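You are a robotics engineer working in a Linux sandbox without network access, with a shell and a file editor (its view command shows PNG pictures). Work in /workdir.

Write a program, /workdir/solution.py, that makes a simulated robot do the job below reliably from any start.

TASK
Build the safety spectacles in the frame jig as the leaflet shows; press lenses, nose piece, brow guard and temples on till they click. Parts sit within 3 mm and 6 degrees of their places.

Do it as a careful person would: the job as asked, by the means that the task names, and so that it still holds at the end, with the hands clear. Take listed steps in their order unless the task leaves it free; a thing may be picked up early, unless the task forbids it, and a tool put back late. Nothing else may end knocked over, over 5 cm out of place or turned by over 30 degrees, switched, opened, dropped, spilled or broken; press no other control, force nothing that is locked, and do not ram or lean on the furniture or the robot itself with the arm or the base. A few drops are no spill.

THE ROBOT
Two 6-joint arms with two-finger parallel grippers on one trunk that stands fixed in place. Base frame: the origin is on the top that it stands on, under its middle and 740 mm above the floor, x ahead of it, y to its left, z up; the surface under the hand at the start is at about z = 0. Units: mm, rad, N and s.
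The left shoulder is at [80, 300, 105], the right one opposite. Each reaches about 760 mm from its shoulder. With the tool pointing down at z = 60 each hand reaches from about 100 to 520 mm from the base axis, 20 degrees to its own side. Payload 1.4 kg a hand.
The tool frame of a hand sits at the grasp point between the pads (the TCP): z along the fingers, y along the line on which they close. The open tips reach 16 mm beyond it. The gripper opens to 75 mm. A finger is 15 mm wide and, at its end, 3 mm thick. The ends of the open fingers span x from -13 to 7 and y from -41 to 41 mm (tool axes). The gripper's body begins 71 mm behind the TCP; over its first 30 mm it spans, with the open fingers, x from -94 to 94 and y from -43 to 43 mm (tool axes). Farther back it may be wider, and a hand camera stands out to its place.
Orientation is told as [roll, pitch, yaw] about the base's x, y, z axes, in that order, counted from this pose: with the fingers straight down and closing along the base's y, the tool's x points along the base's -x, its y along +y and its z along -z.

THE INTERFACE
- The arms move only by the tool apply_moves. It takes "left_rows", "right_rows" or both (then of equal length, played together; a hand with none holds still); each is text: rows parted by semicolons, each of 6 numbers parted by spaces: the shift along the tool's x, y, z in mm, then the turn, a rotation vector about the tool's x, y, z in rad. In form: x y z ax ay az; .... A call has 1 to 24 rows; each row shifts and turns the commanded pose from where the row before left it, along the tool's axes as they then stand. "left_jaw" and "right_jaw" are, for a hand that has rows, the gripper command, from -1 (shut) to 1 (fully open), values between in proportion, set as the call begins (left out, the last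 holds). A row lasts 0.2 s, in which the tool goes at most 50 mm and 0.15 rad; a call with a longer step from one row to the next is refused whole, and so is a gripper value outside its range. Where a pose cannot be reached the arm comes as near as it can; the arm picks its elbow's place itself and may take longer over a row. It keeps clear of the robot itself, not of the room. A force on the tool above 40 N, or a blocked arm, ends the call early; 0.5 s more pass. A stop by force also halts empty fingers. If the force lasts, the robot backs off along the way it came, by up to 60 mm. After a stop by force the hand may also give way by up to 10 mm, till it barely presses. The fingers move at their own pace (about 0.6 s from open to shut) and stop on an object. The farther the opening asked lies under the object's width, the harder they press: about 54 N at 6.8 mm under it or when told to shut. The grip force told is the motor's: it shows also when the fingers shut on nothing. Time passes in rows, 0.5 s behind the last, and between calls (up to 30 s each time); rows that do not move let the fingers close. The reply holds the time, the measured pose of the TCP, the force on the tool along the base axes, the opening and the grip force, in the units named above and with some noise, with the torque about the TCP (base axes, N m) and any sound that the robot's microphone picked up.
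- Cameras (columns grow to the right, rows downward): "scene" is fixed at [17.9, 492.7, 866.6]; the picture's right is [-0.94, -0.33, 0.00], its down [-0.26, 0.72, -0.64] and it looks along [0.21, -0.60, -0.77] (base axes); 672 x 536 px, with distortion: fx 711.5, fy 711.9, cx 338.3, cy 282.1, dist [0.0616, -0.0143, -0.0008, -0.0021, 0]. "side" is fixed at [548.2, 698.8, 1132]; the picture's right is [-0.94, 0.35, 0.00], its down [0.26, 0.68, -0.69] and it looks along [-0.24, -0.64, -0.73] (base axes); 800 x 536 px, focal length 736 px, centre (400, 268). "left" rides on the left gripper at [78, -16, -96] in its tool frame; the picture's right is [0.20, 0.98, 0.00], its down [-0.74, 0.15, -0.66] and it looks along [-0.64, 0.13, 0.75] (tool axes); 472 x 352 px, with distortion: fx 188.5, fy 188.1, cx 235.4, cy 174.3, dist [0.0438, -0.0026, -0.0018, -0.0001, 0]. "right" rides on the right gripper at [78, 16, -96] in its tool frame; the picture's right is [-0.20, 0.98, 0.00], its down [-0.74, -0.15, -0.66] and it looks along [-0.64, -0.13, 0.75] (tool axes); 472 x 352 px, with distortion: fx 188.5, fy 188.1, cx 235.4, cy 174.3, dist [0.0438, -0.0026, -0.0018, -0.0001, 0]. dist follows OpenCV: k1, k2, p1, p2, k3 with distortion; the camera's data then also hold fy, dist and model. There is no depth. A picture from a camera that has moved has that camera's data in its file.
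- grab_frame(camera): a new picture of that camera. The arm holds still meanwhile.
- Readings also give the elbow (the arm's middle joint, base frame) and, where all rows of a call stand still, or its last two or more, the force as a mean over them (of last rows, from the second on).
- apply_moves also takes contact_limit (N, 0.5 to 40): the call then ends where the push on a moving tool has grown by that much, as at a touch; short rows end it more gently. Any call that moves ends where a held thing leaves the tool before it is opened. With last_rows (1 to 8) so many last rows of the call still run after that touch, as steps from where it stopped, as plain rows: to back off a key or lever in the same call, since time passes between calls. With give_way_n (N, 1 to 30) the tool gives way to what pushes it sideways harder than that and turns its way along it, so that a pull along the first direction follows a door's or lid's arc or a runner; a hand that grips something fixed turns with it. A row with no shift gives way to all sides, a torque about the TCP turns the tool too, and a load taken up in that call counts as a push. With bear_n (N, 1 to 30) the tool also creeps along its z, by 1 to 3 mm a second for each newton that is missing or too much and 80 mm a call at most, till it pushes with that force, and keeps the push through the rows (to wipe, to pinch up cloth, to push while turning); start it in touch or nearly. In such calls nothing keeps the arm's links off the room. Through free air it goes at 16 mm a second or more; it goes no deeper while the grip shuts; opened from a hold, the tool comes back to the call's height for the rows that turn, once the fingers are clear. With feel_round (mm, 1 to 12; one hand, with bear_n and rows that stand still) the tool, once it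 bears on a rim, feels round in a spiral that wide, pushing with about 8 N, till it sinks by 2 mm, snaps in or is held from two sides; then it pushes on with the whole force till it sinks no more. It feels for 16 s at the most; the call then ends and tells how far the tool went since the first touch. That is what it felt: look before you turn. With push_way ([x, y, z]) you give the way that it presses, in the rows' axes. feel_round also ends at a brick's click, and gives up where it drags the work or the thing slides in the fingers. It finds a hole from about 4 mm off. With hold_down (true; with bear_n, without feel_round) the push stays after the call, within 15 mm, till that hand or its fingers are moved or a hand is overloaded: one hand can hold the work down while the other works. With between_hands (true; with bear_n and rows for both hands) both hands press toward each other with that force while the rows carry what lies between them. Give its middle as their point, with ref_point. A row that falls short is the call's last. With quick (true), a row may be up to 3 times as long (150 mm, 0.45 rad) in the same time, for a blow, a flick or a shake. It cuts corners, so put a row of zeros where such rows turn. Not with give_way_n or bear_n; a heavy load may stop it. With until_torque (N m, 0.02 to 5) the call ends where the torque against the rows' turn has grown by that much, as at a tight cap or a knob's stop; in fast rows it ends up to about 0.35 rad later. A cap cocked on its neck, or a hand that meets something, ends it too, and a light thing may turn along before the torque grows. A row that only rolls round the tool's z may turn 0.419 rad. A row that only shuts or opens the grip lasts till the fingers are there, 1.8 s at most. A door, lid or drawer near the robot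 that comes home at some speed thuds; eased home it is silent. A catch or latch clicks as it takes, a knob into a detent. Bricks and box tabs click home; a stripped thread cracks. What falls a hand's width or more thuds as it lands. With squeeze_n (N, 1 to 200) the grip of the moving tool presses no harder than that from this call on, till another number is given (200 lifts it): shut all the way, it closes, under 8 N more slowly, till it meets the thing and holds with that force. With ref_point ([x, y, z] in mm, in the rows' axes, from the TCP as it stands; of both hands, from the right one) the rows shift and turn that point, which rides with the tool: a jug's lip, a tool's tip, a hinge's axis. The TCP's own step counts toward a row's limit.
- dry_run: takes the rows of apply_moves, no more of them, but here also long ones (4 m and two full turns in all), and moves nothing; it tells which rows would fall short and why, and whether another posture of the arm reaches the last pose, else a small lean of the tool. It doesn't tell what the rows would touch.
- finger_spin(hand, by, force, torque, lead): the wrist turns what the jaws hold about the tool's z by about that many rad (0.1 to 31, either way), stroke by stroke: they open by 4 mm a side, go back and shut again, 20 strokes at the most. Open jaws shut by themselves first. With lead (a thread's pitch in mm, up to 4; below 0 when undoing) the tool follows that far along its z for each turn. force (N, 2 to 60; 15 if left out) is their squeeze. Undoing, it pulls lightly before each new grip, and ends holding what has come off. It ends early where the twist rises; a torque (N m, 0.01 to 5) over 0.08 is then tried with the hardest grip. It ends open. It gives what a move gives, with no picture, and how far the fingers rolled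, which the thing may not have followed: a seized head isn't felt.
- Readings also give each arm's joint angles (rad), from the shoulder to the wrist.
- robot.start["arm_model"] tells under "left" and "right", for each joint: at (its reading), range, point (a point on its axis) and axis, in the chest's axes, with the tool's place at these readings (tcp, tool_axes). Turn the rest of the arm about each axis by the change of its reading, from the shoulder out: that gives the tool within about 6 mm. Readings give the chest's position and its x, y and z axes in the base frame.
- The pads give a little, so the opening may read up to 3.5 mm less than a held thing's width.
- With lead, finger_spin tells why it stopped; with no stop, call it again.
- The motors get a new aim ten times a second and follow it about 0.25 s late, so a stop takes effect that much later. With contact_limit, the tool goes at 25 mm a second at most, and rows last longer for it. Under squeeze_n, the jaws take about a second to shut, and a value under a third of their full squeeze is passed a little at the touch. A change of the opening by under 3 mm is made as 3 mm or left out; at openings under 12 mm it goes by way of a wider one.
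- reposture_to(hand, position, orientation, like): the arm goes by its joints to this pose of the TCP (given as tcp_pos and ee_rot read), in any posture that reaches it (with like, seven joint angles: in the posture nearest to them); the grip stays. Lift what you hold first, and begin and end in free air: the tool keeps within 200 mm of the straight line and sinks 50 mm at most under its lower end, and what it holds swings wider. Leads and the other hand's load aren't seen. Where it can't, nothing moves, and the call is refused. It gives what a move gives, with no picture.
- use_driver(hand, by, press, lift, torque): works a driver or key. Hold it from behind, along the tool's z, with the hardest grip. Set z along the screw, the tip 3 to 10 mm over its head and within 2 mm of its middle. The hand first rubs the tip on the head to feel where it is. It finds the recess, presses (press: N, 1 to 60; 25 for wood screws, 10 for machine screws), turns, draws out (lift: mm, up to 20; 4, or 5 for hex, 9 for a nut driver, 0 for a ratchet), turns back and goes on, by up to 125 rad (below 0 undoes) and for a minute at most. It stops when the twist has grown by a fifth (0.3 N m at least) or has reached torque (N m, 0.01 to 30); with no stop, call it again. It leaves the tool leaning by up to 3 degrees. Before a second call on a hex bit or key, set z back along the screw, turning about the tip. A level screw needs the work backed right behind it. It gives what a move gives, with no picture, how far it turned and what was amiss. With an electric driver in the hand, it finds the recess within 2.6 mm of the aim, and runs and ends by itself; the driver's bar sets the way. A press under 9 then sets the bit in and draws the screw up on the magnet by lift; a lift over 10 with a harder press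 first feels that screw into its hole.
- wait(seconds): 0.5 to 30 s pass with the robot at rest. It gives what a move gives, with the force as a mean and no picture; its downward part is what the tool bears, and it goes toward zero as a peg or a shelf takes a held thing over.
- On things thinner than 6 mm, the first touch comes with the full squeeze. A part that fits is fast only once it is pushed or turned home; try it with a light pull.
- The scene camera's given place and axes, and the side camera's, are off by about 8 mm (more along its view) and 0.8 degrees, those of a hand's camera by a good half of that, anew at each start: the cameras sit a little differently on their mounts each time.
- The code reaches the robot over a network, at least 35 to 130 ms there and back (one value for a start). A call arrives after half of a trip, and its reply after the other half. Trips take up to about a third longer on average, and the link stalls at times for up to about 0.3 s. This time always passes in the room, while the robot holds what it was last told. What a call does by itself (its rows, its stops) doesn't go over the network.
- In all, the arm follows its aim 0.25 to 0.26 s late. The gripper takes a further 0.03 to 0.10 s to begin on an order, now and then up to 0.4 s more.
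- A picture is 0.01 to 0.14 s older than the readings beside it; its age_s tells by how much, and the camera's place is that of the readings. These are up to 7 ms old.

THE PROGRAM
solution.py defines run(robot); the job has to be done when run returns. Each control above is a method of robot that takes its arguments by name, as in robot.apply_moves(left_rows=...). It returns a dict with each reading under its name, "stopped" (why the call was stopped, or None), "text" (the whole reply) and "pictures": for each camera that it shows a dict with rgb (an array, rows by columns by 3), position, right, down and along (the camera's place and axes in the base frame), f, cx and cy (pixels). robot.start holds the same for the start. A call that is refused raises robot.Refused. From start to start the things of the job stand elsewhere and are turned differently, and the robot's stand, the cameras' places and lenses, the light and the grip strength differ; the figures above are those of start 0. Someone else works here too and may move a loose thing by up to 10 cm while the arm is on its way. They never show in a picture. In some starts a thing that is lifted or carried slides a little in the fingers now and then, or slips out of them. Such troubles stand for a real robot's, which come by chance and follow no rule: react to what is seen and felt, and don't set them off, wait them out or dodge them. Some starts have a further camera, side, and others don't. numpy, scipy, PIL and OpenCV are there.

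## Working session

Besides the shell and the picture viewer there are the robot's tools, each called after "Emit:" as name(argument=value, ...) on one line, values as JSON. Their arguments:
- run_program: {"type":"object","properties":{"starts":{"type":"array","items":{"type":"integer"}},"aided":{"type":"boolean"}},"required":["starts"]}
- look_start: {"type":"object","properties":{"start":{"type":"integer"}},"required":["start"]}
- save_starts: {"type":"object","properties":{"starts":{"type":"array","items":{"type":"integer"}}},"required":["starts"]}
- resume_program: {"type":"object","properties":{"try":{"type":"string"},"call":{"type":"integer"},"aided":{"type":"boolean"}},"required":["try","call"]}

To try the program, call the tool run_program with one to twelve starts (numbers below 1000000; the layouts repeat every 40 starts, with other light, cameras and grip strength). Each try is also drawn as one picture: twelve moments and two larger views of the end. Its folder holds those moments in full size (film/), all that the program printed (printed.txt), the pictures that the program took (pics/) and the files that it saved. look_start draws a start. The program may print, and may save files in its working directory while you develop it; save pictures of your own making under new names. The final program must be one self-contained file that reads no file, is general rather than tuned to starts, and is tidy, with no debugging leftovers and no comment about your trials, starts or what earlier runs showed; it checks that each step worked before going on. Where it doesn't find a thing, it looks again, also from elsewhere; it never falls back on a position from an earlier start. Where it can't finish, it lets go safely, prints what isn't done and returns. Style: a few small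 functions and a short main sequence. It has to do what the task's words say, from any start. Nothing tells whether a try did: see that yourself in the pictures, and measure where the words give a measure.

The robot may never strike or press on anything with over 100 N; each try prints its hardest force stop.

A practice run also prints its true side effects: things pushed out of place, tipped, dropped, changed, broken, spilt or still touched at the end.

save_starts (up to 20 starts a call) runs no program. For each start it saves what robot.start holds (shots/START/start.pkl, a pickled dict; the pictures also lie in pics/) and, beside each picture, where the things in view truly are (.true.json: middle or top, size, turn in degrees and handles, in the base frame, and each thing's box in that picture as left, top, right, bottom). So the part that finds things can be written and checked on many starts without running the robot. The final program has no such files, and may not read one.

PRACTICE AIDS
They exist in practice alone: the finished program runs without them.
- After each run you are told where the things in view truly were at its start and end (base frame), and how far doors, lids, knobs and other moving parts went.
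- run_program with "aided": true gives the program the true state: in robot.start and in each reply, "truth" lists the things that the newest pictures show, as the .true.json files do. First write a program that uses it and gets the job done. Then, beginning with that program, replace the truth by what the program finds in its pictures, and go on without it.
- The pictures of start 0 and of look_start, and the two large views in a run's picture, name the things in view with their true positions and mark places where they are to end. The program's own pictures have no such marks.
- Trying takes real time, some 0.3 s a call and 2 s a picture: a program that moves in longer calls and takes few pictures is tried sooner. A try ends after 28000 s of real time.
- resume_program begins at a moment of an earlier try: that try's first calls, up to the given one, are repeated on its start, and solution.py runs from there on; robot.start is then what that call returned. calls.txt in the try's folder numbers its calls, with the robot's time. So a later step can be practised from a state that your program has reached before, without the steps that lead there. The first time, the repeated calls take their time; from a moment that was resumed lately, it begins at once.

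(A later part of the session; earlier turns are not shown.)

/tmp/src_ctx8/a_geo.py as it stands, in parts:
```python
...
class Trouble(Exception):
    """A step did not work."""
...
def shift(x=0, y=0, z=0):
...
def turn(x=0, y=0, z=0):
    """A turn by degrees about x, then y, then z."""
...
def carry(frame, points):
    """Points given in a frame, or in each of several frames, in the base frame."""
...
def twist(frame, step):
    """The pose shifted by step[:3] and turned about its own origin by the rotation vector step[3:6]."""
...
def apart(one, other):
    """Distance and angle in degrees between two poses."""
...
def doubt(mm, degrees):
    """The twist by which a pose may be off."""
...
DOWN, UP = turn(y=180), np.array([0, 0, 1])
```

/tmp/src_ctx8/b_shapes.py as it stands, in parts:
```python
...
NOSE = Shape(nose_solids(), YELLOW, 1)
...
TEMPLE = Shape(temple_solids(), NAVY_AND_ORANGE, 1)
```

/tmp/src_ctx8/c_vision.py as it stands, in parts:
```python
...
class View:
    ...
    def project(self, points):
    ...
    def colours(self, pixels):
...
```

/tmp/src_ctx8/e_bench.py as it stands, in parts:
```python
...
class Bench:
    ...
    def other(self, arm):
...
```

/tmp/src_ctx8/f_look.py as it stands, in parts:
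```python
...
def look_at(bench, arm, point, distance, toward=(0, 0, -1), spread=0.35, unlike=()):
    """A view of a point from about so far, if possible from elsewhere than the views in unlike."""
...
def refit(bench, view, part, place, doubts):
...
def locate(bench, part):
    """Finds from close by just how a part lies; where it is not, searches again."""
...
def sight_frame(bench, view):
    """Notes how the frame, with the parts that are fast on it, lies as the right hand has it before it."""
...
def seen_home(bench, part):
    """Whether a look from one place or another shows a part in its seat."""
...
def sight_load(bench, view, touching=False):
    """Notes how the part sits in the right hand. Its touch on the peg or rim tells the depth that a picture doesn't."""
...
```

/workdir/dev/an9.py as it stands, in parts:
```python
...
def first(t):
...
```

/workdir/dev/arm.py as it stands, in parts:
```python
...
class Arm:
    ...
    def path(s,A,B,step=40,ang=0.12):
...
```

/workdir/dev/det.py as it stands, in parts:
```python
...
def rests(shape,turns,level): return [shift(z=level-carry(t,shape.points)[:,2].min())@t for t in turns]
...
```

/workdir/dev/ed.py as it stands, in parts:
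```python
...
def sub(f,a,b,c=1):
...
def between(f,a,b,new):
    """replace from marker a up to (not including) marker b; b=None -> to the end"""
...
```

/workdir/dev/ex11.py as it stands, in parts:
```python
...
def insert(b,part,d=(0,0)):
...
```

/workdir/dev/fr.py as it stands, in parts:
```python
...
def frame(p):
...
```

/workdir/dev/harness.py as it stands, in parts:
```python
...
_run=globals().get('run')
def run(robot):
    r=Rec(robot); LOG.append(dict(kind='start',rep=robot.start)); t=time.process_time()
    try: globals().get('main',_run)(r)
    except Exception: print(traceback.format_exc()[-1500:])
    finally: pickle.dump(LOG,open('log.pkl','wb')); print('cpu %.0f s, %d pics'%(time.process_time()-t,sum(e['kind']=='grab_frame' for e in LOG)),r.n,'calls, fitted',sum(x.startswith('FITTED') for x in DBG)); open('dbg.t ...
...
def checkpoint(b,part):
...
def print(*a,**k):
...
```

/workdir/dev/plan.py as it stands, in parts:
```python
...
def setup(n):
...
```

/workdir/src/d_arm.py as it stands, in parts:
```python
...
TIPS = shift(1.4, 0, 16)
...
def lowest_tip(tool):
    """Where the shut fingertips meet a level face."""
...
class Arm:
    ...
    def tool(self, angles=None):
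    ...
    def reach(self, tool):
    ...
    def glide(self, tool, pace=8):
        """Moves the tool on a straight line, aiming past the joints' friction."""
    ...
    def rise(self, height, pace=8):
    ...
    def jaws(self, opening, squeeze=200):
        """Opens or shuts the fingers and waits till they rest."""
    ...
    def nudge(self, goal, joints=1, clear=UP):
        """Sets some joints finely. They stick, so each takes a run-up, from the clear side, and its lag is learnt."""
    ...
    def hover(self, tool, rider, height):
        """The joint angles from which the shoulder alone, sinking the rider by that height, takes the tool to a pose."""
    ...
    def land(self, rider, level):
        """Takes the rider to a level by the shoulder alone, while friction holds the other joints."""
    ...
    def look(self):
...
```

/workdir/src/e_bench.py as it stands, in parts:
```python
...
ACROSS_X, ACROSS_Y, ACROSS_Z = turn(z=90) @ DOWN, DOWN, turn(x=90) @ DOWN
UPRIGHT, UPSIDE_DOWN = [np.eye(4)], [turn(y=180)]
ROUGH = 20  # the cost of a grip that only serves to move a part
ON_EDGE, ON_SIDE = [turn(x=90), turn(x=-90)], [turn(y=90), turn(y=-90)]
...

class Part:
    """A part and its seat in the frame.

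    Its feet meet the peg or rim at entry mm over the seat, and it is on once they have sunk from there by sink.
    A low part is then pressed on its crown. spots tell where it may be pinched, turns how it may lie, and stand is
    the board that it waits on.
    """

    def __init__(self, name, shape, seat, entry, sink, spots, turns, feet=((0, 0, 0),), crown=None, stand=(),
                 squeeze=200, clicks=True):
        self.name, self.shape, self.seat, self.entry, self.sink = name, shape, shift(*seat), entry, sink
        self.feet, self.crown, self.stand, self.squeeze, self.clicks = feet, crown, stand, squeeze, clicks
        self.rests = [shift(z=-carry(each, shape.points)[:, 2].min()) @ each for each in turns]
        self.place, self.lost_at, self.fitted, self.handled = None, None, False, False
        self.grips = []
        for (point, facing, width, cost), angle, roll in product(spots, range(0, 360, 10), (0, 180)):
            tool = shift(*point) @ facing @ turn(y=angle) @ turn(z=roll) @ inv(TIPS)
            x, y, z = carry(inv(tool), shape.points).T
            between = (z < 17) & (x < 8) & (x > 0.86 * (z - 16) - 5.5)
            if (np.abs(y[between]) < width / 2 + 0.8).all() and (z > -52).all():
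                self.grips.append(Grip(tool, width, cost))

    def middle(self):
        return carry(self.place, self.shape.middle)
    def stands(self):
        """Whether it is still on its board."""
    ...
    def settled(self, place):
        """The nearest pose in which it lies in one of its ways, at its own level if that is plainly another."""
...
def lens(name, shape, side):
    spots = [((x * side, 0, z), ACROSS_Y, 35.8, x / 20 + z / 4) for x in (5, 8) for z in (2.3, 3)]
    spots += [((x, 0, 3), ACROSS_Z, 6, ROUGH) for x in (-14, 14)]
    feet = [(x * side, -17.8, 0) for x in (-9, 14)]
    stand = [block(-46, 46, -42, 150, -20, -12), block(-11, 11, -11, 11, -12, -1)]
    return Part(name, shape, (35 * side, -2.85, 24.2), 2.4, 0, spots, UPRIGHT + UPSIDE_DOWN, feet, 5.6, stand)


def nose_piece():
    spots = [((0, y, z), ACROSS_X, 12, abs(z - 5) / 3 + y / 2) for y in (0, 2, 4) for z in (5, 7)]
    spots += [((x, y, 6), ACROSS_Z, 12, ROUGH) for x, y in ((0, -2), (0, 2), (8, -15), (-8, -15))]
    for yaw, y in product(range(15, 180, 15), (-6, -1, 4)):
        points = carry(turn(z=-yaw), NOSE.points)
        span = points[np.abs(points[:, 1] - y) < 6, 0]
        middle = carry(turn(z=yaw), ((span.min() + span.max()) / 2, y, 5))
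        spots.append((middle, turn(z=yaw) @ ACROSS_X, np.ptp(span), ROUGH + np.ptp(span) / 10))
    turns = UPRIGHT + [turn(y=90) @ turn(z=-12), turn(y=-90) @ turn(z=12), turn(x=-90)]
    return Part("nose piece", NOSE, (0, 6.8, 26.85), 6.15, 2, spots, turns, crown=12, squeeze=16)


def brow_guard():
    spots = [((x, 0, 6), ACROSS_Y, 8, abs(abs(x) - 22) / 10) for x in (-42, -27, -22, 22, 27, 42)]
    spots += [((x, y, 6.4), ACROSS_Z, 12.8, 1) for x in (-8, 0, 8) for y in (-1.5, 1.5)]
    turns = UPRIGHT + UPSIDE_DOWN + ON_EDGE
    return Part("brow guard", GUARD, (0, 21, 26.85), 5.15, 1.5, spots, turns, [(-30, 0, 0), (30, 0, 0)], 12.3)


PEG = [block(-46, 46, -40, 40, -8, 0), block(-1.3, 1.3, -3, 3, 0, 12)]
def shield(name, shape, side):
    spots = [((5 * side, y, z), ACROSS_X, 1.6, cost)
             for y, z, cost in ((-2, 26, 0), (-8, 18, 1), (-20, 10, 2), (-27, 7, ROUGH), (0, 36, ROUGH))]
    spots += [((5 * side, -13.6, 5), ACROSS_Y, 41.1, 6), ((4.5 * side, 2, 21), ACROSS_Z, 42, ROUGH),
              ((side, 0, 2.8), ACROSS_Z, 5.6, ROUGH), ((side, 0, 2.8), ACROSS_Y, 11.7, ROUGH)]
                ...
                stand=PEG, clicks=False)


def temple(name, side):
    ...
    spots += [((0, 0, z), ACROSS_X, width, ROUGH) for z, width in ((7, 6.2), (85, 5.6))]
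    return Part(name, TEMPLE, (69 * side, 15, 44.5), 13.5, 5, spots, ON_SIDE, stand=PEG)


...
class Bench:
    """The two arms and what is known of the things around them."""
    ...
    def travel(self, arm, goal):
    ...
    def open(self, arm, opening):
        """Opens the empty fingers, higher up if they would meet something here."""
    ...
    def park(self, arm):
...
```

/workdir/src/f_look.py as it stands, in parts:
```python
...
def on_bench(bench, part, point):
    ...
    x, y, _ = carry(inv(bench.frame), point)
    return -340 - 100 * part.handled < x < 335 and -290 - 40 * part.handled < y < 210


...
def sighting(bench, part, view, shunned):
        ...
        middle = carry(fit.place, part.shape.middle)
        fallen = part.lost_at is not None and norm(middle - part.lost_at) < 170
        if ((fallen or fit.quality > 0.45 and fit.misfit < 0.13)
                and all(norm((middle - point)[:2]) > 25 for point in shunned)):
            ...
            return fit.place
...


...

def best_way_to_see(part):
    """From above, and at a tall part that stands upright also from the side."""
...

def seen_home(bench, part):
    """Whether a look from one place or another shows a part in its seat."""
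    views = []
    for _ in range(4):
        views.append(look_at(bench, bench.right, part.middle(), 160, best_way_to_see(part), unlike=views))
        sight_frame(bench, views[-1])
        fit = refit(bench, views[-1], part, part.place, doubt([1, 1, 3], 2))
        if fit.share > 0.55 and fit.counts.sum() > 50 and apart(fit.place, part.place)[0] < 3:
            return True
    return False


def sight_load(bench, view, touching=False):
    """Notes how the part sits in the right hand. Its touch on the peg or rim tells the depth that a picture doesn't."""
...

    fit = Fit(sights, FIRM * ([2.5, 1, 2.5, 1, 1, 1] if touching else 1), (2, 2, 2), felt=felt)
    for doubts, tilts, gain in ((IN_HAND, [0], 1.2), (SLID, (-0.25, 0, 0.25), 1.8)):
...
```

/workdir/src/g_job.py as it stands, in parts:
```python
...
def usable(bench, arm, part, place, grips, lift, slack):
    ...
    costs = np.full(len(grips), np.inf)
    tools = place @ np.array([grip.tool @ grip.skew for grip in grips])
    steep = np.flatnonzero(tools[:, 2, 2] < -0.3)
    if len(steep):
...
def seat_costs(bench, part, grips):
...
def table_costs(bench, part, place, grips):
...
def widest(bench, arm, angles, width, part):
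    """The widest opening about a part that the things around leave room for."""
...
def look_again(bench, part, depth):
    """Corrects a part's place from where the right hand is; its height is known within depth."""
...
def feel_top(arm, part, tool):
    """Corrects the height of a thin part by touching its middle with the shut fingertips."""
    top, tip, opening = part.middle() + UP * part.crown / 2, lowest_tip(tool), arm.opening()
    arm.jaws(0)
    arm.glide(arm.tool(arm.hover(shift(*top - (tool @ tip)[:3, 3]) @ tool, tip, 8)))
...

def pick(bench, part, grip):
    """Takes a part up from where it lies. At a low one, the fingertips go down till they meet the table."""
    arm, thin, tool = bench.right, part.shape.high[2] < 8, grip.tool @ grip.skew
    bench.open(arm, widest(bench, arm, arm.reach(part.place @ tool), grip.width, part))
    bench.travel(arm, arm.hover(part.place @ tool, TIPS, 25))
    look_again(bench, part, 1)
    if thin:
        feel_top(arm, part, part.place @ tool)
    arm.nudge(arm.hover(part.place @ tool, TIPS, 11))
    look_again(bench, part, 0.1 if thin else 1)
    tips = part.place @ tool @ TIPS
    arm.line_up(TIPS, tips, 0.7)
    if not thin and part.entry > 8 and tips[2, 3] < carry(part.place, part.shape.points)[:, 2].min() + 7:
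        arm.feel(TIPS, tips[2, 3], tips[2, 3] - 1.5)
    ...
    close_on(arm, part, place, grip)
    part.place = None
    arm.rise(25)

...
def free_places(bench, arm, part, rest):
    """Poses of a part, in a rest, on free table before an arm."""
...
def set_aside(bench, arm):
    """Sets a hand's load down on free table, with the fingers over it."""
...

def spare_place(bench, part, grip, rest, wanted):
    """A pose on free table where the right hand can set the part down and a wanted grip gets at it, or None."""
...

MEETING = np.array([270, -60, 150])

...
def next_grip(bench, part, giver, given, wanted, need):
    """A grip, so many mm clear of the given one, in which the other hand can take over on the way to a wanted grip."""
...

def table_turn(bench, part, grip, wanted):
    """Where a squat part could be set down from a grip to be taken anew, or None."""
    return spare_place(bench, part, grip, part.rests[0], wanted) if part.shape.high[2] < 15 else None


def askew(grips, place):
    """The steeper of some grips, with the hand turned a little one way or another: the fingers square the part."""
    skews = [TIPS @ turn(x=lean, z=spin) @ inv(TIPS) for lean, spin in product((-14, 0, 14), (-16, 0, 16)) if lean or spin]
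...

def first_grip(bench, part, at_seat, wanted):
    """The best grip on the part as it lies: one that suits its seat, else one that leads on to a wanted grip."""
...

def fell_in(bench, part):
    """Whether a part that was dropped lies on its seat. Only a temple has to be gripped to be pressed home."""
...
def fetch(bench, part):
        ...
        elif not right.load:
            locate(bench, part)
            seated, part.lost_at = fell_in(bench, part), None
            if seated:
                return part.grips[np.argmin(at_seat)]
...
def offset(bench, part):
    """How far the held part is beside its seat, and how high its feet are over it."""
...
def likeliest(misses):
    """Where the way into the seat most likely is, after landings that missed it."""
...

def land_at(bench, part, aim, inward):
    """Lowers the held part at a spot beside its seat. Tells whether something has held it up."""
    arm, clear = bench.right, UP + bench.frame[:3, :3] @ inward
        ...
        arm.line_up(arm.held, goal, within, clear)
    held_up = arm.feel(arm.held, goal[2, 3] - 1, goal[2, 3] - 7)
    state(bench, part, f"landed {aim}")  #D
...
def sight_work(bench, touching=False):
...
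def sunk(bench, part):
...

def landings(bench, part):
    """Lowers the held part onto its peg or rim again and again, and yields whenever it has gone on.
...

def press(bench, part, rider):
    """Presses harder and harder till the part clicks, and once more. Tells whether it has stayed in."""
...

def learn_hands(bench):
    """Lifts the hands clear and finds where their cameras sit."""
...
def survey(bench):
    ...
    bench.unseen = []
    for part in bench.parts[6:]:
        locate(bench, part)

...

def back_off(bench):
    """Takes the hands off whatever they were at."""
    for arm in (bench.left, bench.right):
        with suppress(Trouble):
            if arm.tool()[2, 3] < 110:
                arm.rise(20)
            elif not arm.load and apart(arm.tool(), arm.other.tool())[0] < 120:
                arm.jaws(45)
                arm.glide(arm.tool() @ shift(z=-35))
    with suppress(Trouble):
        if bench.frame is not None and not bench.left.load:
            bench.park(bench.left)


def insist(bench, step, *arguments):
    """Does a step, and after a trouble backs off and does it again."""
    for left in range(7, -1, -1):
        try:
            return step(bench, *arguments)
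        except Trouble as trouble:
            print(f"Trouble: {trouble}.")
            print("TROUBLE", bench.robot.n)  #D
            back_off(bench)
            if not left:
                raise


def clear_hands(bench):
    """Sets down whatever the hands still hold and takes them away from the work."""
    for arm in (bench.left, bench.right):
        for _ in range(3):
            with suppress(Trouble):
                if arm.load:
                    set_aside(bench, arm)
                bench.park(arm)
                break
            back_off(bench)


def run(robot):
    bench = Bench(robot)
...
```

```bash
cd /workdir && cat > /tmp/e.py <<'EOF'
import sys; sys.path.insert(0,'/workdir/dev')
from ed import *
# parts
between('e_bench','    Its feet meet the peg','        self.grips = []','''    Its feet meet the peg or rim at entry mm over the seat, and it is on once they have sunk from there by sink.
    A low part is then pressed on its crown. spots tell where it may be pinched, turns how it may lie (in the first
    stages of them it may be set down to be taken anew), and stand is the board that it waits on.
    """

    def __init__(self, name, shape, seat, entry, sink, spots, turns, stages=1, feet=((0, 0, 0),), crown=None,
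                 stand=(), squeeze=200, clicks=True):
        self.name, self.shape, self.seat, self.entry, self.sink = name, shape, shift(*seat), entry, sink
        self.feet, self.crown, self.stand, self.squeeze, self.clicks = feet, crown, stand, squeeze, clicks
        self.rests = [on_table(shape, each) for each in turns]
        self.stages = self.rests[:stages]
        self.place, self.lost_at, self.fitted, self.handled, self.misses = None, None, False, False, 0
''')
sub('e_bench','''class Part:''','''def on_table(shape, place):
    return shift(z=-carry(place, shape.points)[:, 2].min()) @ place


class Part:''')
sub('e_bench','''    return Part(name, shape, (35 * side, -2.85, 24.2), 2.4, 0, spots, UPRIGHT + UPSIDE_DOWN, feet, 5.6, stand)''',
'''    return Part(name, shape, (35 * side, -2.85, 24.2), 2.4, 0, spots, UPRIGHT + UPSIDE_DOWN, 1, feet, 5.6, stand)''')
sub('e_bench','''    spots += [((x, y, 6), ACROSS_Z, 12, ROUGH) for x, y in ((0, -2), (0, 2), (8, -15), (-8, -15))]
''','''    spots += [((x, y, 6), ACROSS_Z, 12, ROUGH + abs(x) / 2) for x, y in ((0, -2), (0, 2), (8, -15), (-8, -15))]
    spots += [((0, -14, z), ACROSS_X, 22.8, ROUGH + 1) for z in (4, 8)]
''')
sub('e_bench','''    turns = UPRIGHT + [turn(y=90) @ turn(z=-12), turn(y=-90) @ turn(z=12), turn(x=-90)]
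    return Part("nose piece", NOSE, (0, 6.8, 26.85), 6.15, 2, spots, turns, crown=12, squeeze=16)''',
'''    turns = UPRIGHT + [turn(x=-90), turn(y=90) @ turn(z=-12), turn(y=-90) @ turn(z=12)]
    return Part("nose piece", NOSE, (0, 6.8, 26.85), 6.15, 2, spots, turns, 2, crown=12, squeeze=16)''')
sub('e_bench','spots, turns, [(-30, 0, 0), (30, 0, 0)], 12.3)','spots, turns, 0, [(-30, 0, 0), (30, 0, 0)], 12.3)')
sub('e_bench','((5 * side, -13.6, 5), ACROSS_Y, 41.1, 6)','((5 * side, -13.6, 5), ACROSS_Y, 41.1, ROUGH + 4)')
sub('e_bench','13.5, 5, spots, ON_SIDE, stand=PEG)','13.5, 5, spots, ON_SIDE, 0, stand=PEG)')

# table turns
between('g_job','def spare_place(','MEETING =','''def leaning(grip, rest):
    """A rest, leaning just enough for the fingers to come from above, so that a part drops into it; or None."""
    for lean in np.radians([0, 8, -8, 16, -16]):
        place = twist(rest, np.r_[0, 0, 0, lean * (rest @ grip.tool)[:3, 1]])
        if (place @ grip.tool)[2, 2] < -0.82 and abs((place @ grip.tool)[2, 1]) < 0.3:
            return place
    return None


def stages(part, wanted):
    """The rests in which a part may be set down, each with the grips that lead on from there to a wanted one."""
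    for rest in part.stages:
        yield rest, wanted
        wanted = [grip for grip in part.grips if leaning(grip, rest) is not None]


def spare_place(bench, part, grip, rest, wanted):
    """A pose on free table where the right hand can let the part drop into a rest for a wanted grip, or None."""
    options, lean = [], leaning(grip, rest)
    for place in free_places(bench, bench.right, part, rest) if lean is not None else ():
        release = on_table(part.shape, place @ inv(rest) @ lean)
        cost = table_costs(bench, part, shift(z=1) @ release, [grip])[0]
        cost += 2 * table_costs(bench, part, place, wanted).min() if cost < np.inf else 0
        options += [(cost, release)] if cost < np.inf else []
        if len(options) > 4:
            break
    return min(options, key=lambda option: option[0])[1] if options else None


''')
between('g_job','def table_turn(','def askew(','''def table_turn(bench, part, grip, wanted):
    """Where the part could be set down from a grip to be taken anew, or None."""
    places = (spare_place(bench, part, grip, rest, onward) for rest, onward in stages(part, wanted))
    return next((place for place in places if place is not None), None)


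''')
between('g_job','def first_grip(','def fell_in(','''def ranked(bench, part, grips, costs):
    """The usable grips, best first. After picks that failed, chance has a say."""
    costs = costs + bench.dice.uniform(0, 1.5 * part.misses, len(costs))
    return [grips[k] for k in np.argsort(costs) if costs[k] < np.inf]


def first_grip(bench, part, at_seat, wanted):
    """The best grip on the part as it lies: one that suits its seat, else one that leads on to a wanted grip."""
    costs = table_costs(bench, part, part.place, part.grips)
    print(part.name, "grips", np.isfinite(at_seat).sum(), np.isfinite(costs).sum(), "best", (costs / 2 + at_seat).min(), at_seat.min())  #D
    for grip in ranked(bench, part, part.grips, costs / 2 + at_seat):
        return grip
    for grips in (part.grips, askew(part.grips, part.place)):
        grips = ranked(bench, part, grips, table_costs(bench, part, part.place, grips))
        for rest, onward in stages(part, wanted):
            for grip in [grip for grip in grips if leaning(grip, rest) is not None][:8]:
                if spare_place(bench, part, grip, rest, onward) is not None:
                    return grip
        for grip in grips[:12]:
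            if next_grip(bench, part, bench.right, grip, wanted, 8):
                return grip
    raise Trouble(f"no way to grip the {part.name}")


''')
sub('g_job','''    tools = place @ np.array([grip.tool @ grip.skew for grip in grips])
''','''    tools = place @ np.array([grip.tool @ grip.skew for grip in grips]).reshape(-1, 4, 4)
''')
# picking
sub('g_job','''    """Corrects the height of a thin part by touching its middle with the shut fingertips."""
    top, tip, opening = part.middle() + UP * part.crown / 2, lowest_tip(tool), arm.opening()
''','''    """Corrects the height of a flat part by touching its top with the shut fingertips."""
    top, tip, opening = carry(part.place, UP * part.crown / 2) + UP * part.crown / 2, lowest_tip(tool), arm.opening()
''')
between('g_job','def pick(','    tips = part.place @ tool @ TIPS','''def pick(bench, part, grip):
    """Takes a part up from where it lies. At a tall one that has fallen, the fingertips go down to the table."""
    arm, tool, part.misses = bench.right, grip.tool @ grip.skew, part.misses + 1
    flat_top = part.shape.high[2] < 8 or part.shape is NOSE and abs(part.place[2, 2]) > 0.98
    print("  pick", part.name, (tool @ TIPS)[:3, 3], "z", (part.place @ tool)[:3, 2], "y", (part.place @ tool)[:3, 1], round(grip.width, 1))  #D
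    bench.open(arm, widest(bench, arm, arm.reach(part.place @ tool), grip.width, part))
    bench.travel(arm, arm.hover(part.place @ tool, TIPS, 25))
    look_again(bench, part, 1)
    if flat_top:
        feel_top(arm, part, part.place @ tool)
    arm.nudge(arm.hover(part.place @ tool, TIPS, 11))
    look_again(bench, part, 0.1 if flat_top else 1)
''')
sub('g_job','if not thin and part.entry > 8 and tips','if not part.crown and tips')
sub('g_job','''    part.place = None
    arm.rise(25)''','''    part.place, part.misses = None, 0
    arm.rise(25)''')

# socket
sub('f_look','''def best_way_to_see(part):''','''def socket_down(bench, part):
    """The nose piece's pose with its two like faces told apart: the lower one has the dark socket."""
    normal = part.place[:3, 2] * np.sign(part.place[:3, 2] @ (bench.right.pivots[0] + 900 * UP - part.middle()))
    views = []
    for _ in range(4):
        views.append(look_at(bench, bench.right, part.middle(), 140, -UP - normal, 0.25, views))
        place = refit(bench, views[-1], part, part.place, doubt(2, 2)).place
        camera = carry(inv(place), views[-1].camera[:3, 3]) - 6 * UP
        if abs(camera[2]) > 0.4 * norm(camera):
            face = carry(place, list(product((-4.2, 0, 4.2), (-1.5, 0, 1.5), [12 * (camera[2] > 0)])))
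            rim, middle, other_rim = views[-1].colours(views[-1].project(face).reshape(3, 3, 2))[..., 1].mean(1)
            print("  socket", bench.robot.n, camera / norm(camera), rim, middle, other_rim)  #D
            flipped = (middle < 0.75 * min(rim, other_rim)) == (camera[2] > 0)
            return part.place @ shift(z=12) @ turn(y=180) if flipped else part.place
    return part.place


def best_way_to_see(part):''')
sub('g_job','''            locate(bench, part)
            seated,''','''            locate(bench, part)
            part.place = socket_down(bench, part) if part.shape is NOSE else part.place
            seated,''')

# false sightings
sub('f_look','''    return -340 - 100 * part.handled < x < 335 and -290 - 40 * part.handled < y < 210''',
'''    on_jig = abs(x) < 95 and abs(y) < 45
    return -340 - 100 * part.handled < x < 335 and -290 - 40 * part.handled < y < 210 and not (on_jig and part.stands())''')
sub('f_look','(fallen or fit.quality > 0.45 and fit.misfit < 0.13)','(fit.quality > 0.45 and fit.misfit < 0.13 or fallen and fit.quality > 0.3)')
sub('f_look','norm(middle - part.lost_at) < 170','norm(middle - part.lost_at) < 120')
sub('g_job','''    for part in bench.parts[6:]:
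        locate(bench, part)''','''    for part in bench.parts[6:] + bench.parts[4:6]:
        locate(bench, part)''')

# shield seen home
between('f_look','def seen_home(','def sight_load(','''def seen_home(bench, part):
    """Whether a look from one place or another, over the frame's middle, shows a part in its seat."""
    views, outward = [], bench.frame[:3, 0] * np.sign(part.seat[0, 3])
    for _ in range(4):
        views.append(look_at(bench, bench.right, part.middle(), 160, 0.8 * outward - UP, unlike=views))
        sight_frame(bench, views[-1])
        fit = refit(bench, views[-1], part, part.place, doubt([1, 1, 2], 1.5))
        if (fit.qualities > (0.5, 0.6)).any() and fit.counts.sum() > 40 and apart(fit.place, part.place)[0] < 4:
            return True
    return False


''')

# landings
sub('f_look','FIRM * ([2.5, 1, 2.5, 1, 1, 1] if touching else 1)','FIRM * ([4, 1, 4, 1, 1, 1] if touching else 1)')
sub('g_job','''def land_at(bench, part, aim, inward):
    """Lowers the held part at a spot beside its seat. Tells whether something has held it up."""''','''def land_at(bench, part, aim, inward, depth=7):
    """Lowers the held part at a spot beside its seat. Tells whether something has held it up within a depth."""''')
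sub('g_job','goal[2, 3] - 1, goal[2, 3] - 7)','goal[2, 3] - 1, goal[2, 3] - depth)')
between('g_job','def landings(','def press(','''def back_up(bench, part):
    if sunk(bench, part) > 5:
        bench.right.rise(sunk(bench, part) + 7, 4)
    else:
        bench.right.land(bench.right.held, (bench.frame @ part.seat)[2, 3] + part.entry + 8)


def feel_peg(bench, part):
    """Learns how deep a part sits in the fingers by setting it down on its short peg, well beside the hole."""
    for _ in range(2):
        held_up = land_at(bench, part, (3.5 if part.shape is NOSE else 7, 0), np.zeros(3), 11)
        sight_work(bench, held_up)
        back_up(bench, part)
        if held_up:
            return
    raise Trouble(f"the peg of the {part.name} is not to be felt")


def landings(bench, part):
    """Lowers the held part onto its peg or rim again and again, and yields whenever it has gone on."""
    arm, misses = bench.right, []
    inward = np.array([-np.sign(part.seat[0, 3]), 0, 0]) * (part.shape is TEMPLE)
    above = part.seat @ shift(*8 * inward + UP * (part.entry + 18))
    bench.travel(arm, arm.reach(bench.frame @ above @ inv(arm.held)))
    if part.shape is NOSE:  # it is still squeezed out of shape
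        sight_frame(bench, arm.look())
    else:
        sight_work(bench)
    if part.crown and part.sink:
        feel_peg(bench, part)
    for _ in range(12):
        held_up = land_at(bench, part, likeliest(misses), inward)
        sight_work(bench, held_up and -7 < sunk(bench, part) < (part.sink or 4))
        beside = offset(bench, part)[0]
        off = norm(beside)
        if off < 3.5 and sunk(bench, part) > part.sink if part.sink else off < 1.6 and sunk(bench, part) > -1.5:
            yield
        elif part.sink:
            misses.append(beside)
        back_up(bench, part)
    raise Trouble(f"the {part.name} does not find its seat")


''')
EOF
python /tmp/e.py; sed -n 1,200p dev/fake.py | cut -c1-220
```

```text
"""Kinematic stand-in with flat-shaded pictures, to catch bugs: python dev/fake.py START"""
from L import *
import runpy
exec(open('dev/tr.py').read())
COL={'lens':(45,45,48),'nose':(190,160,20),'guard':(215,90,25),'shield':(100,125,160),'temple':(25,35,80)}
class Fake:
    class Refused(Exception): pass
    def __init__(s,n):
        s.st=pickle.load(open(f'shots/{n}/start.pkl','rb')); s.things=[t for f in sorted(glob.glob(f'shots/{n}/pics/*.true.json')) for t in json.load(open(f))['things']]
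        s.arms={h:Arm(Still(s.st),h) for h in('left','right')}; s.T={h:a.reading() for h,a in s.arms.items()}; s.q={h:a.angles() for h,a in s.arms.items()}; s.w={h:75. for h in s.T}; s.C=dict(s.T)
        if not any(t['name']=='frame front' for t in s.things):
            h=[t for t in s.things if 'hinge' in t['name']][0]; s.things.append(dict(name='frame front',centre=[h['pivot'][0]-15,h['pivot'][1]+(69 if 'right' in h['name'] else -69),28],yaw=-90))
        s.F=true_frame(s.things); s.parts=all_parts(); s.hold={}; s.t=0; s.sound=''
        for p in s.parts: p.place=true_place(p,s.things)
        if s.parts[1].place is None: s.parts[1].place=s.parts[0].place@shift(y=-70)
        for k,y in((5,-65),(7,70),(6,135)): s.parts[k].place=s.parts[4].place@shift(y=y)
        s.stand={p.name:p.place for p in s.parts}
        s.start=dict(s.st); s.start.update(s.reply()); s.start['pictures']={c:s.pic(c) for c in s.st['pictures']}
    def reply(s):
        r=dict(stopped=None,text=s.sound,time_s=s.t,truth=s.things,pictures={})
        if s.sound: r['heard']=s.sound
        s.sound=''
        for h,T in s.T.items():
            q=s.q[h]; r.update({h+'_tcp_pos':T[:3,3].copy(),h+'_ee_rot':Rotation.from_matrix((T@DOWN)[:3,:3]).as_euler('xyz'),h+'_joint angles':np.r_[q[:2],0,q[2:]],h+'_gripper_width':s.w[h],h+'_gripper_force':0,h+'_wris
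        return r
    def pic(s,c):
        p=dict(s.st['pictures'][c]); C=s.T[c]@s.arms[c].eye if c in s.T else camera_pose(p); p['dist']=[0]*5
        p.update(position=C[:3,3],right=C[:3,0],down=C[:3,1],along=C[:3,2]); v=View(p,C); im=np.full(v.rgb.shape,(190,190,185),np.float32)
        items=[(FRAME.solids+HINGE+mirrored(HINGE),s.F,(25,35,80),1e9)]+[(q.shape.faces[0][0].solids,q.place,[v for k,v in COL.items() if k in q.name][0],norm(carry(q.place,q.shape.middle)-C[:3,3])) for q in s.parts]
        items+=[(finger_solids(s.w[h])+palm_solids(s.w[h]),s.T[h],(35,35,35),-(h==c)) for h in s.T]
        for so,pl,col,_ in sorted(items,key=lambda i:-i[3]):
            m=cv2.resize(np.roll(v.mask([(so,pl)]),(2,2),(0,1)).astype(np.float32),tuple(v.size),interpolation=cv2.INTER_AREA)[...,None]; im=im*(1-m)+m*col
        p['rgb']=cv2.GaussianBlur(im,(0,0),.6).astype(np.uint8); return p
    def grab_frame(s,camera): return dict(pictures={camera:s.pic(camera)},text='',stopped=None)
    def reposture_to(s,hand,**k):
        s.C[hand]=s.T[hand]; return s.reply()
    def wait(s,seconds): return s.reply()
    def apply_moves(s,**k):
        for h in s.T:
            if h+'_rows' not in k: continue
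            if h+'_jaw' in k:
                w=(k[h+'_jaw']+1)*37.5; got=None
                for p in s.parts:
                    P=carry(inv(s.T[h])@p.place,p.shape.points); P=P[(P[:,2]<16)&(P[:,2]>-20)&(P[:,0]<8)&(P[:,0]>-5-.86*(16-P[:,2]))&(abs(P[:,1])<s.w[h]/2+1)]
                    if len(P) and np.ptp(P[:,1])>w and not p.fitted: got=p; w=np.ptp(P[:,1])
                s.w[h]=w; old=s.hold.pop(h,(None,))[0]
                if got: s.hold[h]=got,inv(s.T[h])@got.place
                elif old and not any(x[0] is old for x in s.hold.values()):
                    for seat in [old.seat]+([shift(x=-2*old.seat[0,3])@old.seat] if 'temple' in old.name else []):
                        if apart(old.place,s.F@seat)[0]<6: old.place=s.F@seat; old.fitted=True
            rows=[np.array(r.split(),float) for r in k[h+'_rows'].split(';')]; assert len(rows)<=24
            for r in rows:
                assert norm(r[:3])<=50 and norm(r[3:])<=.15; s.C[h]=s.C[h]@twist(np.eye(4),r); s.t+=.2; old=s.q[h],s.T[h]
                q,room=s.arms[h].solve(s.C[h],s.q[h]); D=s.arms[h].drag(s.q[h]); s.q[h]=np.clip(s.q[h],q[0]-D,q[0]+D); s.T[h]=s.arms[h].tool(s.q[h])
                low=carry(s.T[h],(1.4,0,16)); hp=s.hold.get(h)
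                off=(inv(s.F@hp[0].seat)@s.T[h]@hp[1])[:3,3] if hp else None; was=(inv(s.F@hp[0].seat)@old[1]@hp[1])[2,3] if hp else 0
                if hp and 'temple' in hp[0].name and abs(off[0])>100: off[0]-=138*np.sign(off[0])
                floor=max([FRAME_TOP*(abs(carry(inv(s.F),low)[:2])<[74,26]).all()]+[carry(p.place,p.shape.points)[:,2].max() for p in s.parts if norm((p.middle()-low)[:2])<15 and p.shape.high[2]<15])
                lim=(0 if norm(off[:2])<.9 or was<hp[0].entry-.3 else hp[0].entry) if hp else 0
                under=(lim-off[2] if norm(off[:2])<15 else -(s.T[h]@hp[1])[2,3]) if hp else floor-carry(s.T[h],[(-4.2,0,16),(6.8,0,16)])[:,2].min() if s.w[h]<1 else -1
                if under>0:
                    lifted=shift(z=under)@s.T[h]; old=s.arms[h].solve(lifted,s.q[h])[0][0],lifted
                    s.q[h],s.T[h]=old
                    if q[0][1]-s.q[h][1]>.07 and not (hp and lim): s.sound='snap'
                if room[0]<-.005 and room[0]>-1 and (np.minimum(q[0]-s.arms[h].limits[:,0],s.arms[h].limits[:,1]-q[0])<0).any(): print('FAKE: out of reach',h,q,room)
            if h in s.hold: s.hold[h][0].place=s.T[h]@s.hold[h][1]
        s.t+=.5; return s.reply()
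if __name__=='__main__':
    g={}; exec(compile(open('solution.py').read(),'solution.py','exec'),g); g['FAKE']=True
    for n in sys.argv[1:]:
        os.chdir('/workdir'); r=Fake(int(n)); os.chdir('/tmp'); print('== start',n); g['run'](r); print('time',r.t)
```

```bash
cd /workdir && cat > /tmp/e.py <<'EOF'
import sys; sys.path.insert(0,'/workdir/dev')
from ed import *
between('g_job','def back_off(','def run(','''def back_off(bench):
    """Takes the hands off whatever they were at, and lets go of what may hang in them by an end."""
    for arm in (bench.left, bench.right):
        with suppress(Trouble):
            if arm.tool()[2, 3] < 110:
                arm.rise(20)
            elif not arm.load and apart(arm.tool(), arm.other.tool())[0] < 120:
                arm.jaws(45)
                arm.glide(arm.tool() @ shift(z=-35))
            if not arm.load and 0.4 < arm.opening() < 6:
                bench.open(arm, 30)
    with suppress(Trouble):
        if bench.frame is not None and not bench.left.load:
            bench.park(bench.left)


def clear_hands(bench):
    """Sets down whatever the hands still hold and takes them away from the work."""
    for arm in (bench.left, bench.right):
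        for _ in range(3):
            with suppress(Trouble):
                if arm.load:
                    set_aside(bench, arm)
                bench.park(arm)
                break
            back_off(bench)


def insist(bench, step, *arguments):
    """Does a step. After a trouble it backs off and does it again, every third time with empty hands."""
    for attempt in range(1, TRIES + 1):
        try:
            return step(bench, *arguments)
        except Trouble as trouble:
            print(f"Trouble {bench.robot.n}: {trouble}.")  #D
            if bench.robot.n > LIMIT: raise  #D
            print(f"Setback: {trouble}.")
            back_off(bench)
            if attempt == TRIES:
                raise
            if attempt % 3 == 0:
                clear_hands(bench)


''')
sub('g_job','''def learn_hands(bench):''','''TRIES = 8


def learn_hands(bench):''')
EOF
python /tmp/e.py
cat > dev/on.py <<'EOF'
# go on with the next part after a failure
TRIES=5
def main(robot):
    b=Bench(robot); bad=[]
    for step in (learn_hands, learn_right_arm, survey, learn_left_arm): insist(b,step)
    for p in b.parts:
        checkpoint(b,p); b.right.clicks=0
        try: insist(b,mount,p)
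        except Trouble: bad.append(p.name); clear_hands(b)
        if robot.n>LIMIT or len(bad)>2: break
    clear_hands(b); print('Not done' if bad else 'Done',bad)
EOF
echo "LIMIT=1300" >> dev/harness.py
sed -i 's/for p in s.parts: p.place=true_place(p,s.things)/for p in s.parts: p.place=true_place(p,s.things)\n        for k in (2,3):\n            if s.parts[k].place is None: s.parts[k].place=shift(250,-200+100*(k-2)-0)@s.parts[k].rests[-1 if k==3 else 0]/' dev/fake.py
cat > /tmp/t.py <<'EOF'
import sys; sys.path.insert(0,'dev')
from plan import *
import time
def show(p,g,place): T=place@g.tool@g.skew; return f"at {(g.tool@TIPS)[:3,3]} w{g.width:.0f} z {T[:3,2]} y {T[:3,1]}"
def chain(b,p):
    seat=seat_costs(b,p,p.grips); wanted=[g._replace(cost=c) for g,c in zip(p.grips,seat) if c<seat.min()+2]
    for k in range(5):
        t=time.time()
        try: g=first_grip(b,p,seat,wanted)
        except Trouble as e: print('   ',e); return
        print('   pick',p.middle(),'up',p.place[2,:3],show(p,g,p.place),'%.1fs'%(time.time()-t))
        if seat_costs(b,p,[g])[0]<99: return
        pl=table_turn(b,p,g._replace(tool=g.tool,skew=np.eye(4)),wanted)
        if pl is None: print('    hand-over'); return
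        print('    put',pl[:3,3],'up',pl[2,:3],show(p,g,pl),'%.1fs'%(time.time()-t)); p.handled=True; p.place=p.settled(pl)
for n in (0,11):
    f,b=setup(n)
    for p in b.parts[:2]: p.place=b.frame@p.seat; p.fitted=True
    p=b.parts[2]; print(n,len(p.grips)); chain(b,p)
    if n==11:
        for r in [on_table(NOSE,turn(y=180))]+p.rests[1:]:
            for yaw in (0,100):
                print(' rest',yaw); p.place=shift(260,-230)@turn(z=yaw)@r; chain(b,p)
    for p in b.parts[:5]: p.place=b.frame@p.seat; p.fitted=True
    chain(b,b.parts[5])
EOF
python /tmp/t.py 2>&1 | grep -v grips | cut -c1-170
```

```text
0 2100
   pick [ 253. -243.    6.] up [0. 0. 1.] at [0. 2. 7.] w12 z [ 0.17 -0.03 -0.98] y [ 0.16  0.99 -0.  ] 16.2s
    put [ 210.15 -139.22    0.  ] up [0. 0. 1.] at [0. 2. 7.] w12 z [ 0.12 -0.12 -0.98] y [ 0.7   0.71 -0.  ] 17.4s
   pick [ 215.4  -144.42    6.  ] up [0. 0. 1.] at [0. 0. 5.] w12 z [-0.  0. -1.] y [-0.7  -0.71  0.  ] 5.3s
   pick [ 179.47 -350.84   29.  ] up [0. 0. 1.] at [-5. -8. 18.] w2 z [-0.5   0.04 -0.87] y [0.09 1.   0.  ] 2.3s
    put [ 193.29 -109.51    0.  ] up [0. 0. 1.] at [-5. -8. 18.] w2 z [-0.39  0.31 -0.87] y [0.62 0.79 0.  ] 3.0s
   pick [ 183.34 -100.08   21.  ] up [0. 0. 1.] at [-5. -2. 26.] w2 z [ 0. -0. -1.] y [0.62 0.79 0.  ] 1.7s
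11 2100
   pick [ 498. -335.    6.] up [0. 0. 1.] at [-2.46  3.2   5.  ] w17 z [-0. -0. -1.] y [ 0.97 -0.26  0.  ] 10.6s
    put [ 215.85 -142.83    0.  ] up [0. 0. 1.] at [-2.46  3.2   5.  ] w17 z [ 0. -0. -1.] y [0.29 0.96 0.  ] 11.2s
   pick [ 210.8  -137.44    6.  ] up [0. 0. 1.] at [0. 0. 5.] w12 z [ 0. -0. -1.] y [0.73 0.68 0.  ] 5.4s
 rest 0
   pick [ 260.   -237.39    6.  ] up [-0.  0. -1.] at [0. 0. 5.] w12 z [ 0.   -0.17 -0.98] y [-1. -0. -0.] 12.9s
    hand-over
 rest 100
   pick [ 267.28 -228.72    6.  ] up [-0.  0. -1.] at [0. 2. 5.] w12 z [ 0.34  0.06 -0.94] y [0.09 0.99 0.09] 48.3s
    hand-over
 rest 0
   pick [ 260.   -224.     13.39] up [ 0. -1.  0.] at [  0. -14.   4.] w23 z [ 0.   -0.64 -0.77] y [-1.  0. -0.] 3.4s
    put [ 260.33 -193.97    1.65] up [-0.   -0.28  0.96] at [  0. -14.   4.] w23 z [ 0.43 -0.35 -0.83] y [0.63 0.77 0.  ] 4.6s
   pick [ 256.12 -190.52    6.  ] up [0. 0. 1.] at [0. 0. 5.] w12 z [ 0. -0. -1.] y [0.63 0.77 0.  ] 4.3s
 rest 100
   pick [ 254.09 -231.04   13.39] up [ 0. -1.  0.] at [ 0. -2.  6.] w12 z [-0.  0. -1.] y [-0.98 -0.17  0.  ] 7.2s
    put [ 237.65 -137.25    6.  ] up [ 0. -1.  0.] at [ 0. -2.  6.] w12 z [ 0.  0. -1.] y [-0.95  0.3   0.  ] 10.7s
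   pick [ 231.93 -135.42   13.39] up [ 0. -1.  0.] at [  0. -14.   4.] w23 z [ 0.61 -0.2  -0.77] y [-0.3  -0.95 -0.  ] 3.5s
    put [ 250.45 -162.99    1.65] up [-0.   -0.28  0.96] at [  0. -14.   4.] w23 z [ 0.5  -0.24 -0.83] y [0.43 0.9  0.  ] 4.3s
   pick [ 245.53 -160.65    6.  ] up [0. 0. 1.] at [0. 0. 5.] w12 z [ 0. -0. -1.] y [0.43 0.9  0.  ] 4.3s
 rest 0
   pick [ 266.   -237.23    8.54] up [-0.98 -0.21  0.  ] at [0. 2. 6.] w12 z [ 0.    0.47 -0.88] y [-1. -0. -0.] 8.4s
    put [ 133.18 -109.73    7.2 ] up [-0.28 -0.96  0.  ] at [0. 2. 6.] w12 z [-0.3  -0.47 -0.83] y [-0.85  0.53  0.  ] 10.7s
   pick [ 137.17 -114.65   13.39] up [ 0. -1.  0.] at [  0. -14.   8.] w23 z [-0.54  0.34 -0.77] y [ 0.53  0.85 -0.  ] 3.6s
    put [ 222.61 -168.63    1.65] up [-0.   -0.28  0.96] at [  0. -14.   8.] w23 z [ 0.5  -0.25 -0.83] y [0.45 0.89 0.  ] 4.2s
   pick [ 217.74 -166.18    6.  ] up [0. 0. 1.] at [0. 0. 5.] w12 z [ 0. -0. -1.] y [0.45 0.89 0.  ] 4.0s
 rest 100
   pick [ 266.08 -222.84    8.54] up [-0.98 -0.21  0.  ] at [-4.   -7.39  5.  ] w27 z [ 0.27 -0.61 -0.75] y [-0.96 -0.17 -0.21] 5.9s
    put [ 195.6  -131.77    3.09] up [-0.28  0.    0.96] at [-4.   -7.39  5.  ] w27 z [ 0.55 -0.11 -0.83] y [ 0.19  0.98 -0.  ] 7.0s
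   pick [ 195.79 -139.34    6.  ] up [0. 0. 1.] at [0. 0. 5.] w12 z [ 0.  0. -1.] y [-0.98  0.19  0.  ] 4.5s
 rest 0
   pick [ 254.   -237.23    8.54] up [ 0.98 -0.21  0.  ] at [ 7.88 -6.21  5.  ] w28 z [ 0.64 -0.35 -0.68] y [-0.    0.89 -0.45] 6.4s
    put [190.18  75.98   4.37] up [0.27 0.07 0.96] at [ 7.88 -6.21  5.  ] w28 z [-0.4   0.39 -0.83] y [0.7  0.72 0.  ] 7.4s
   pick [182.7  73.3   6. ] up [0. 0. 1.] at [0. 0. 5.] w12 z [ 0.  0. -1.] y [-0.5   0.86  0.  ] 3.3s
 rest 100
   pick [ 268.16 -234.65    8.54] up [ 0.98 -0.21  0.  ] at [ 0. -2.  6.] w12 z [ 0.03  0.01 -1.  ] y [-0.17  0.98 -0.  ] 11.2s
    hand-over
   pick [ 211.57 -353.61   29.  ] up [0. 0. 1.] at [-5. -2. 26.] w2 z [ 0. -0. -1.] y [0.29 0.96 0.  ] 1.0s
```

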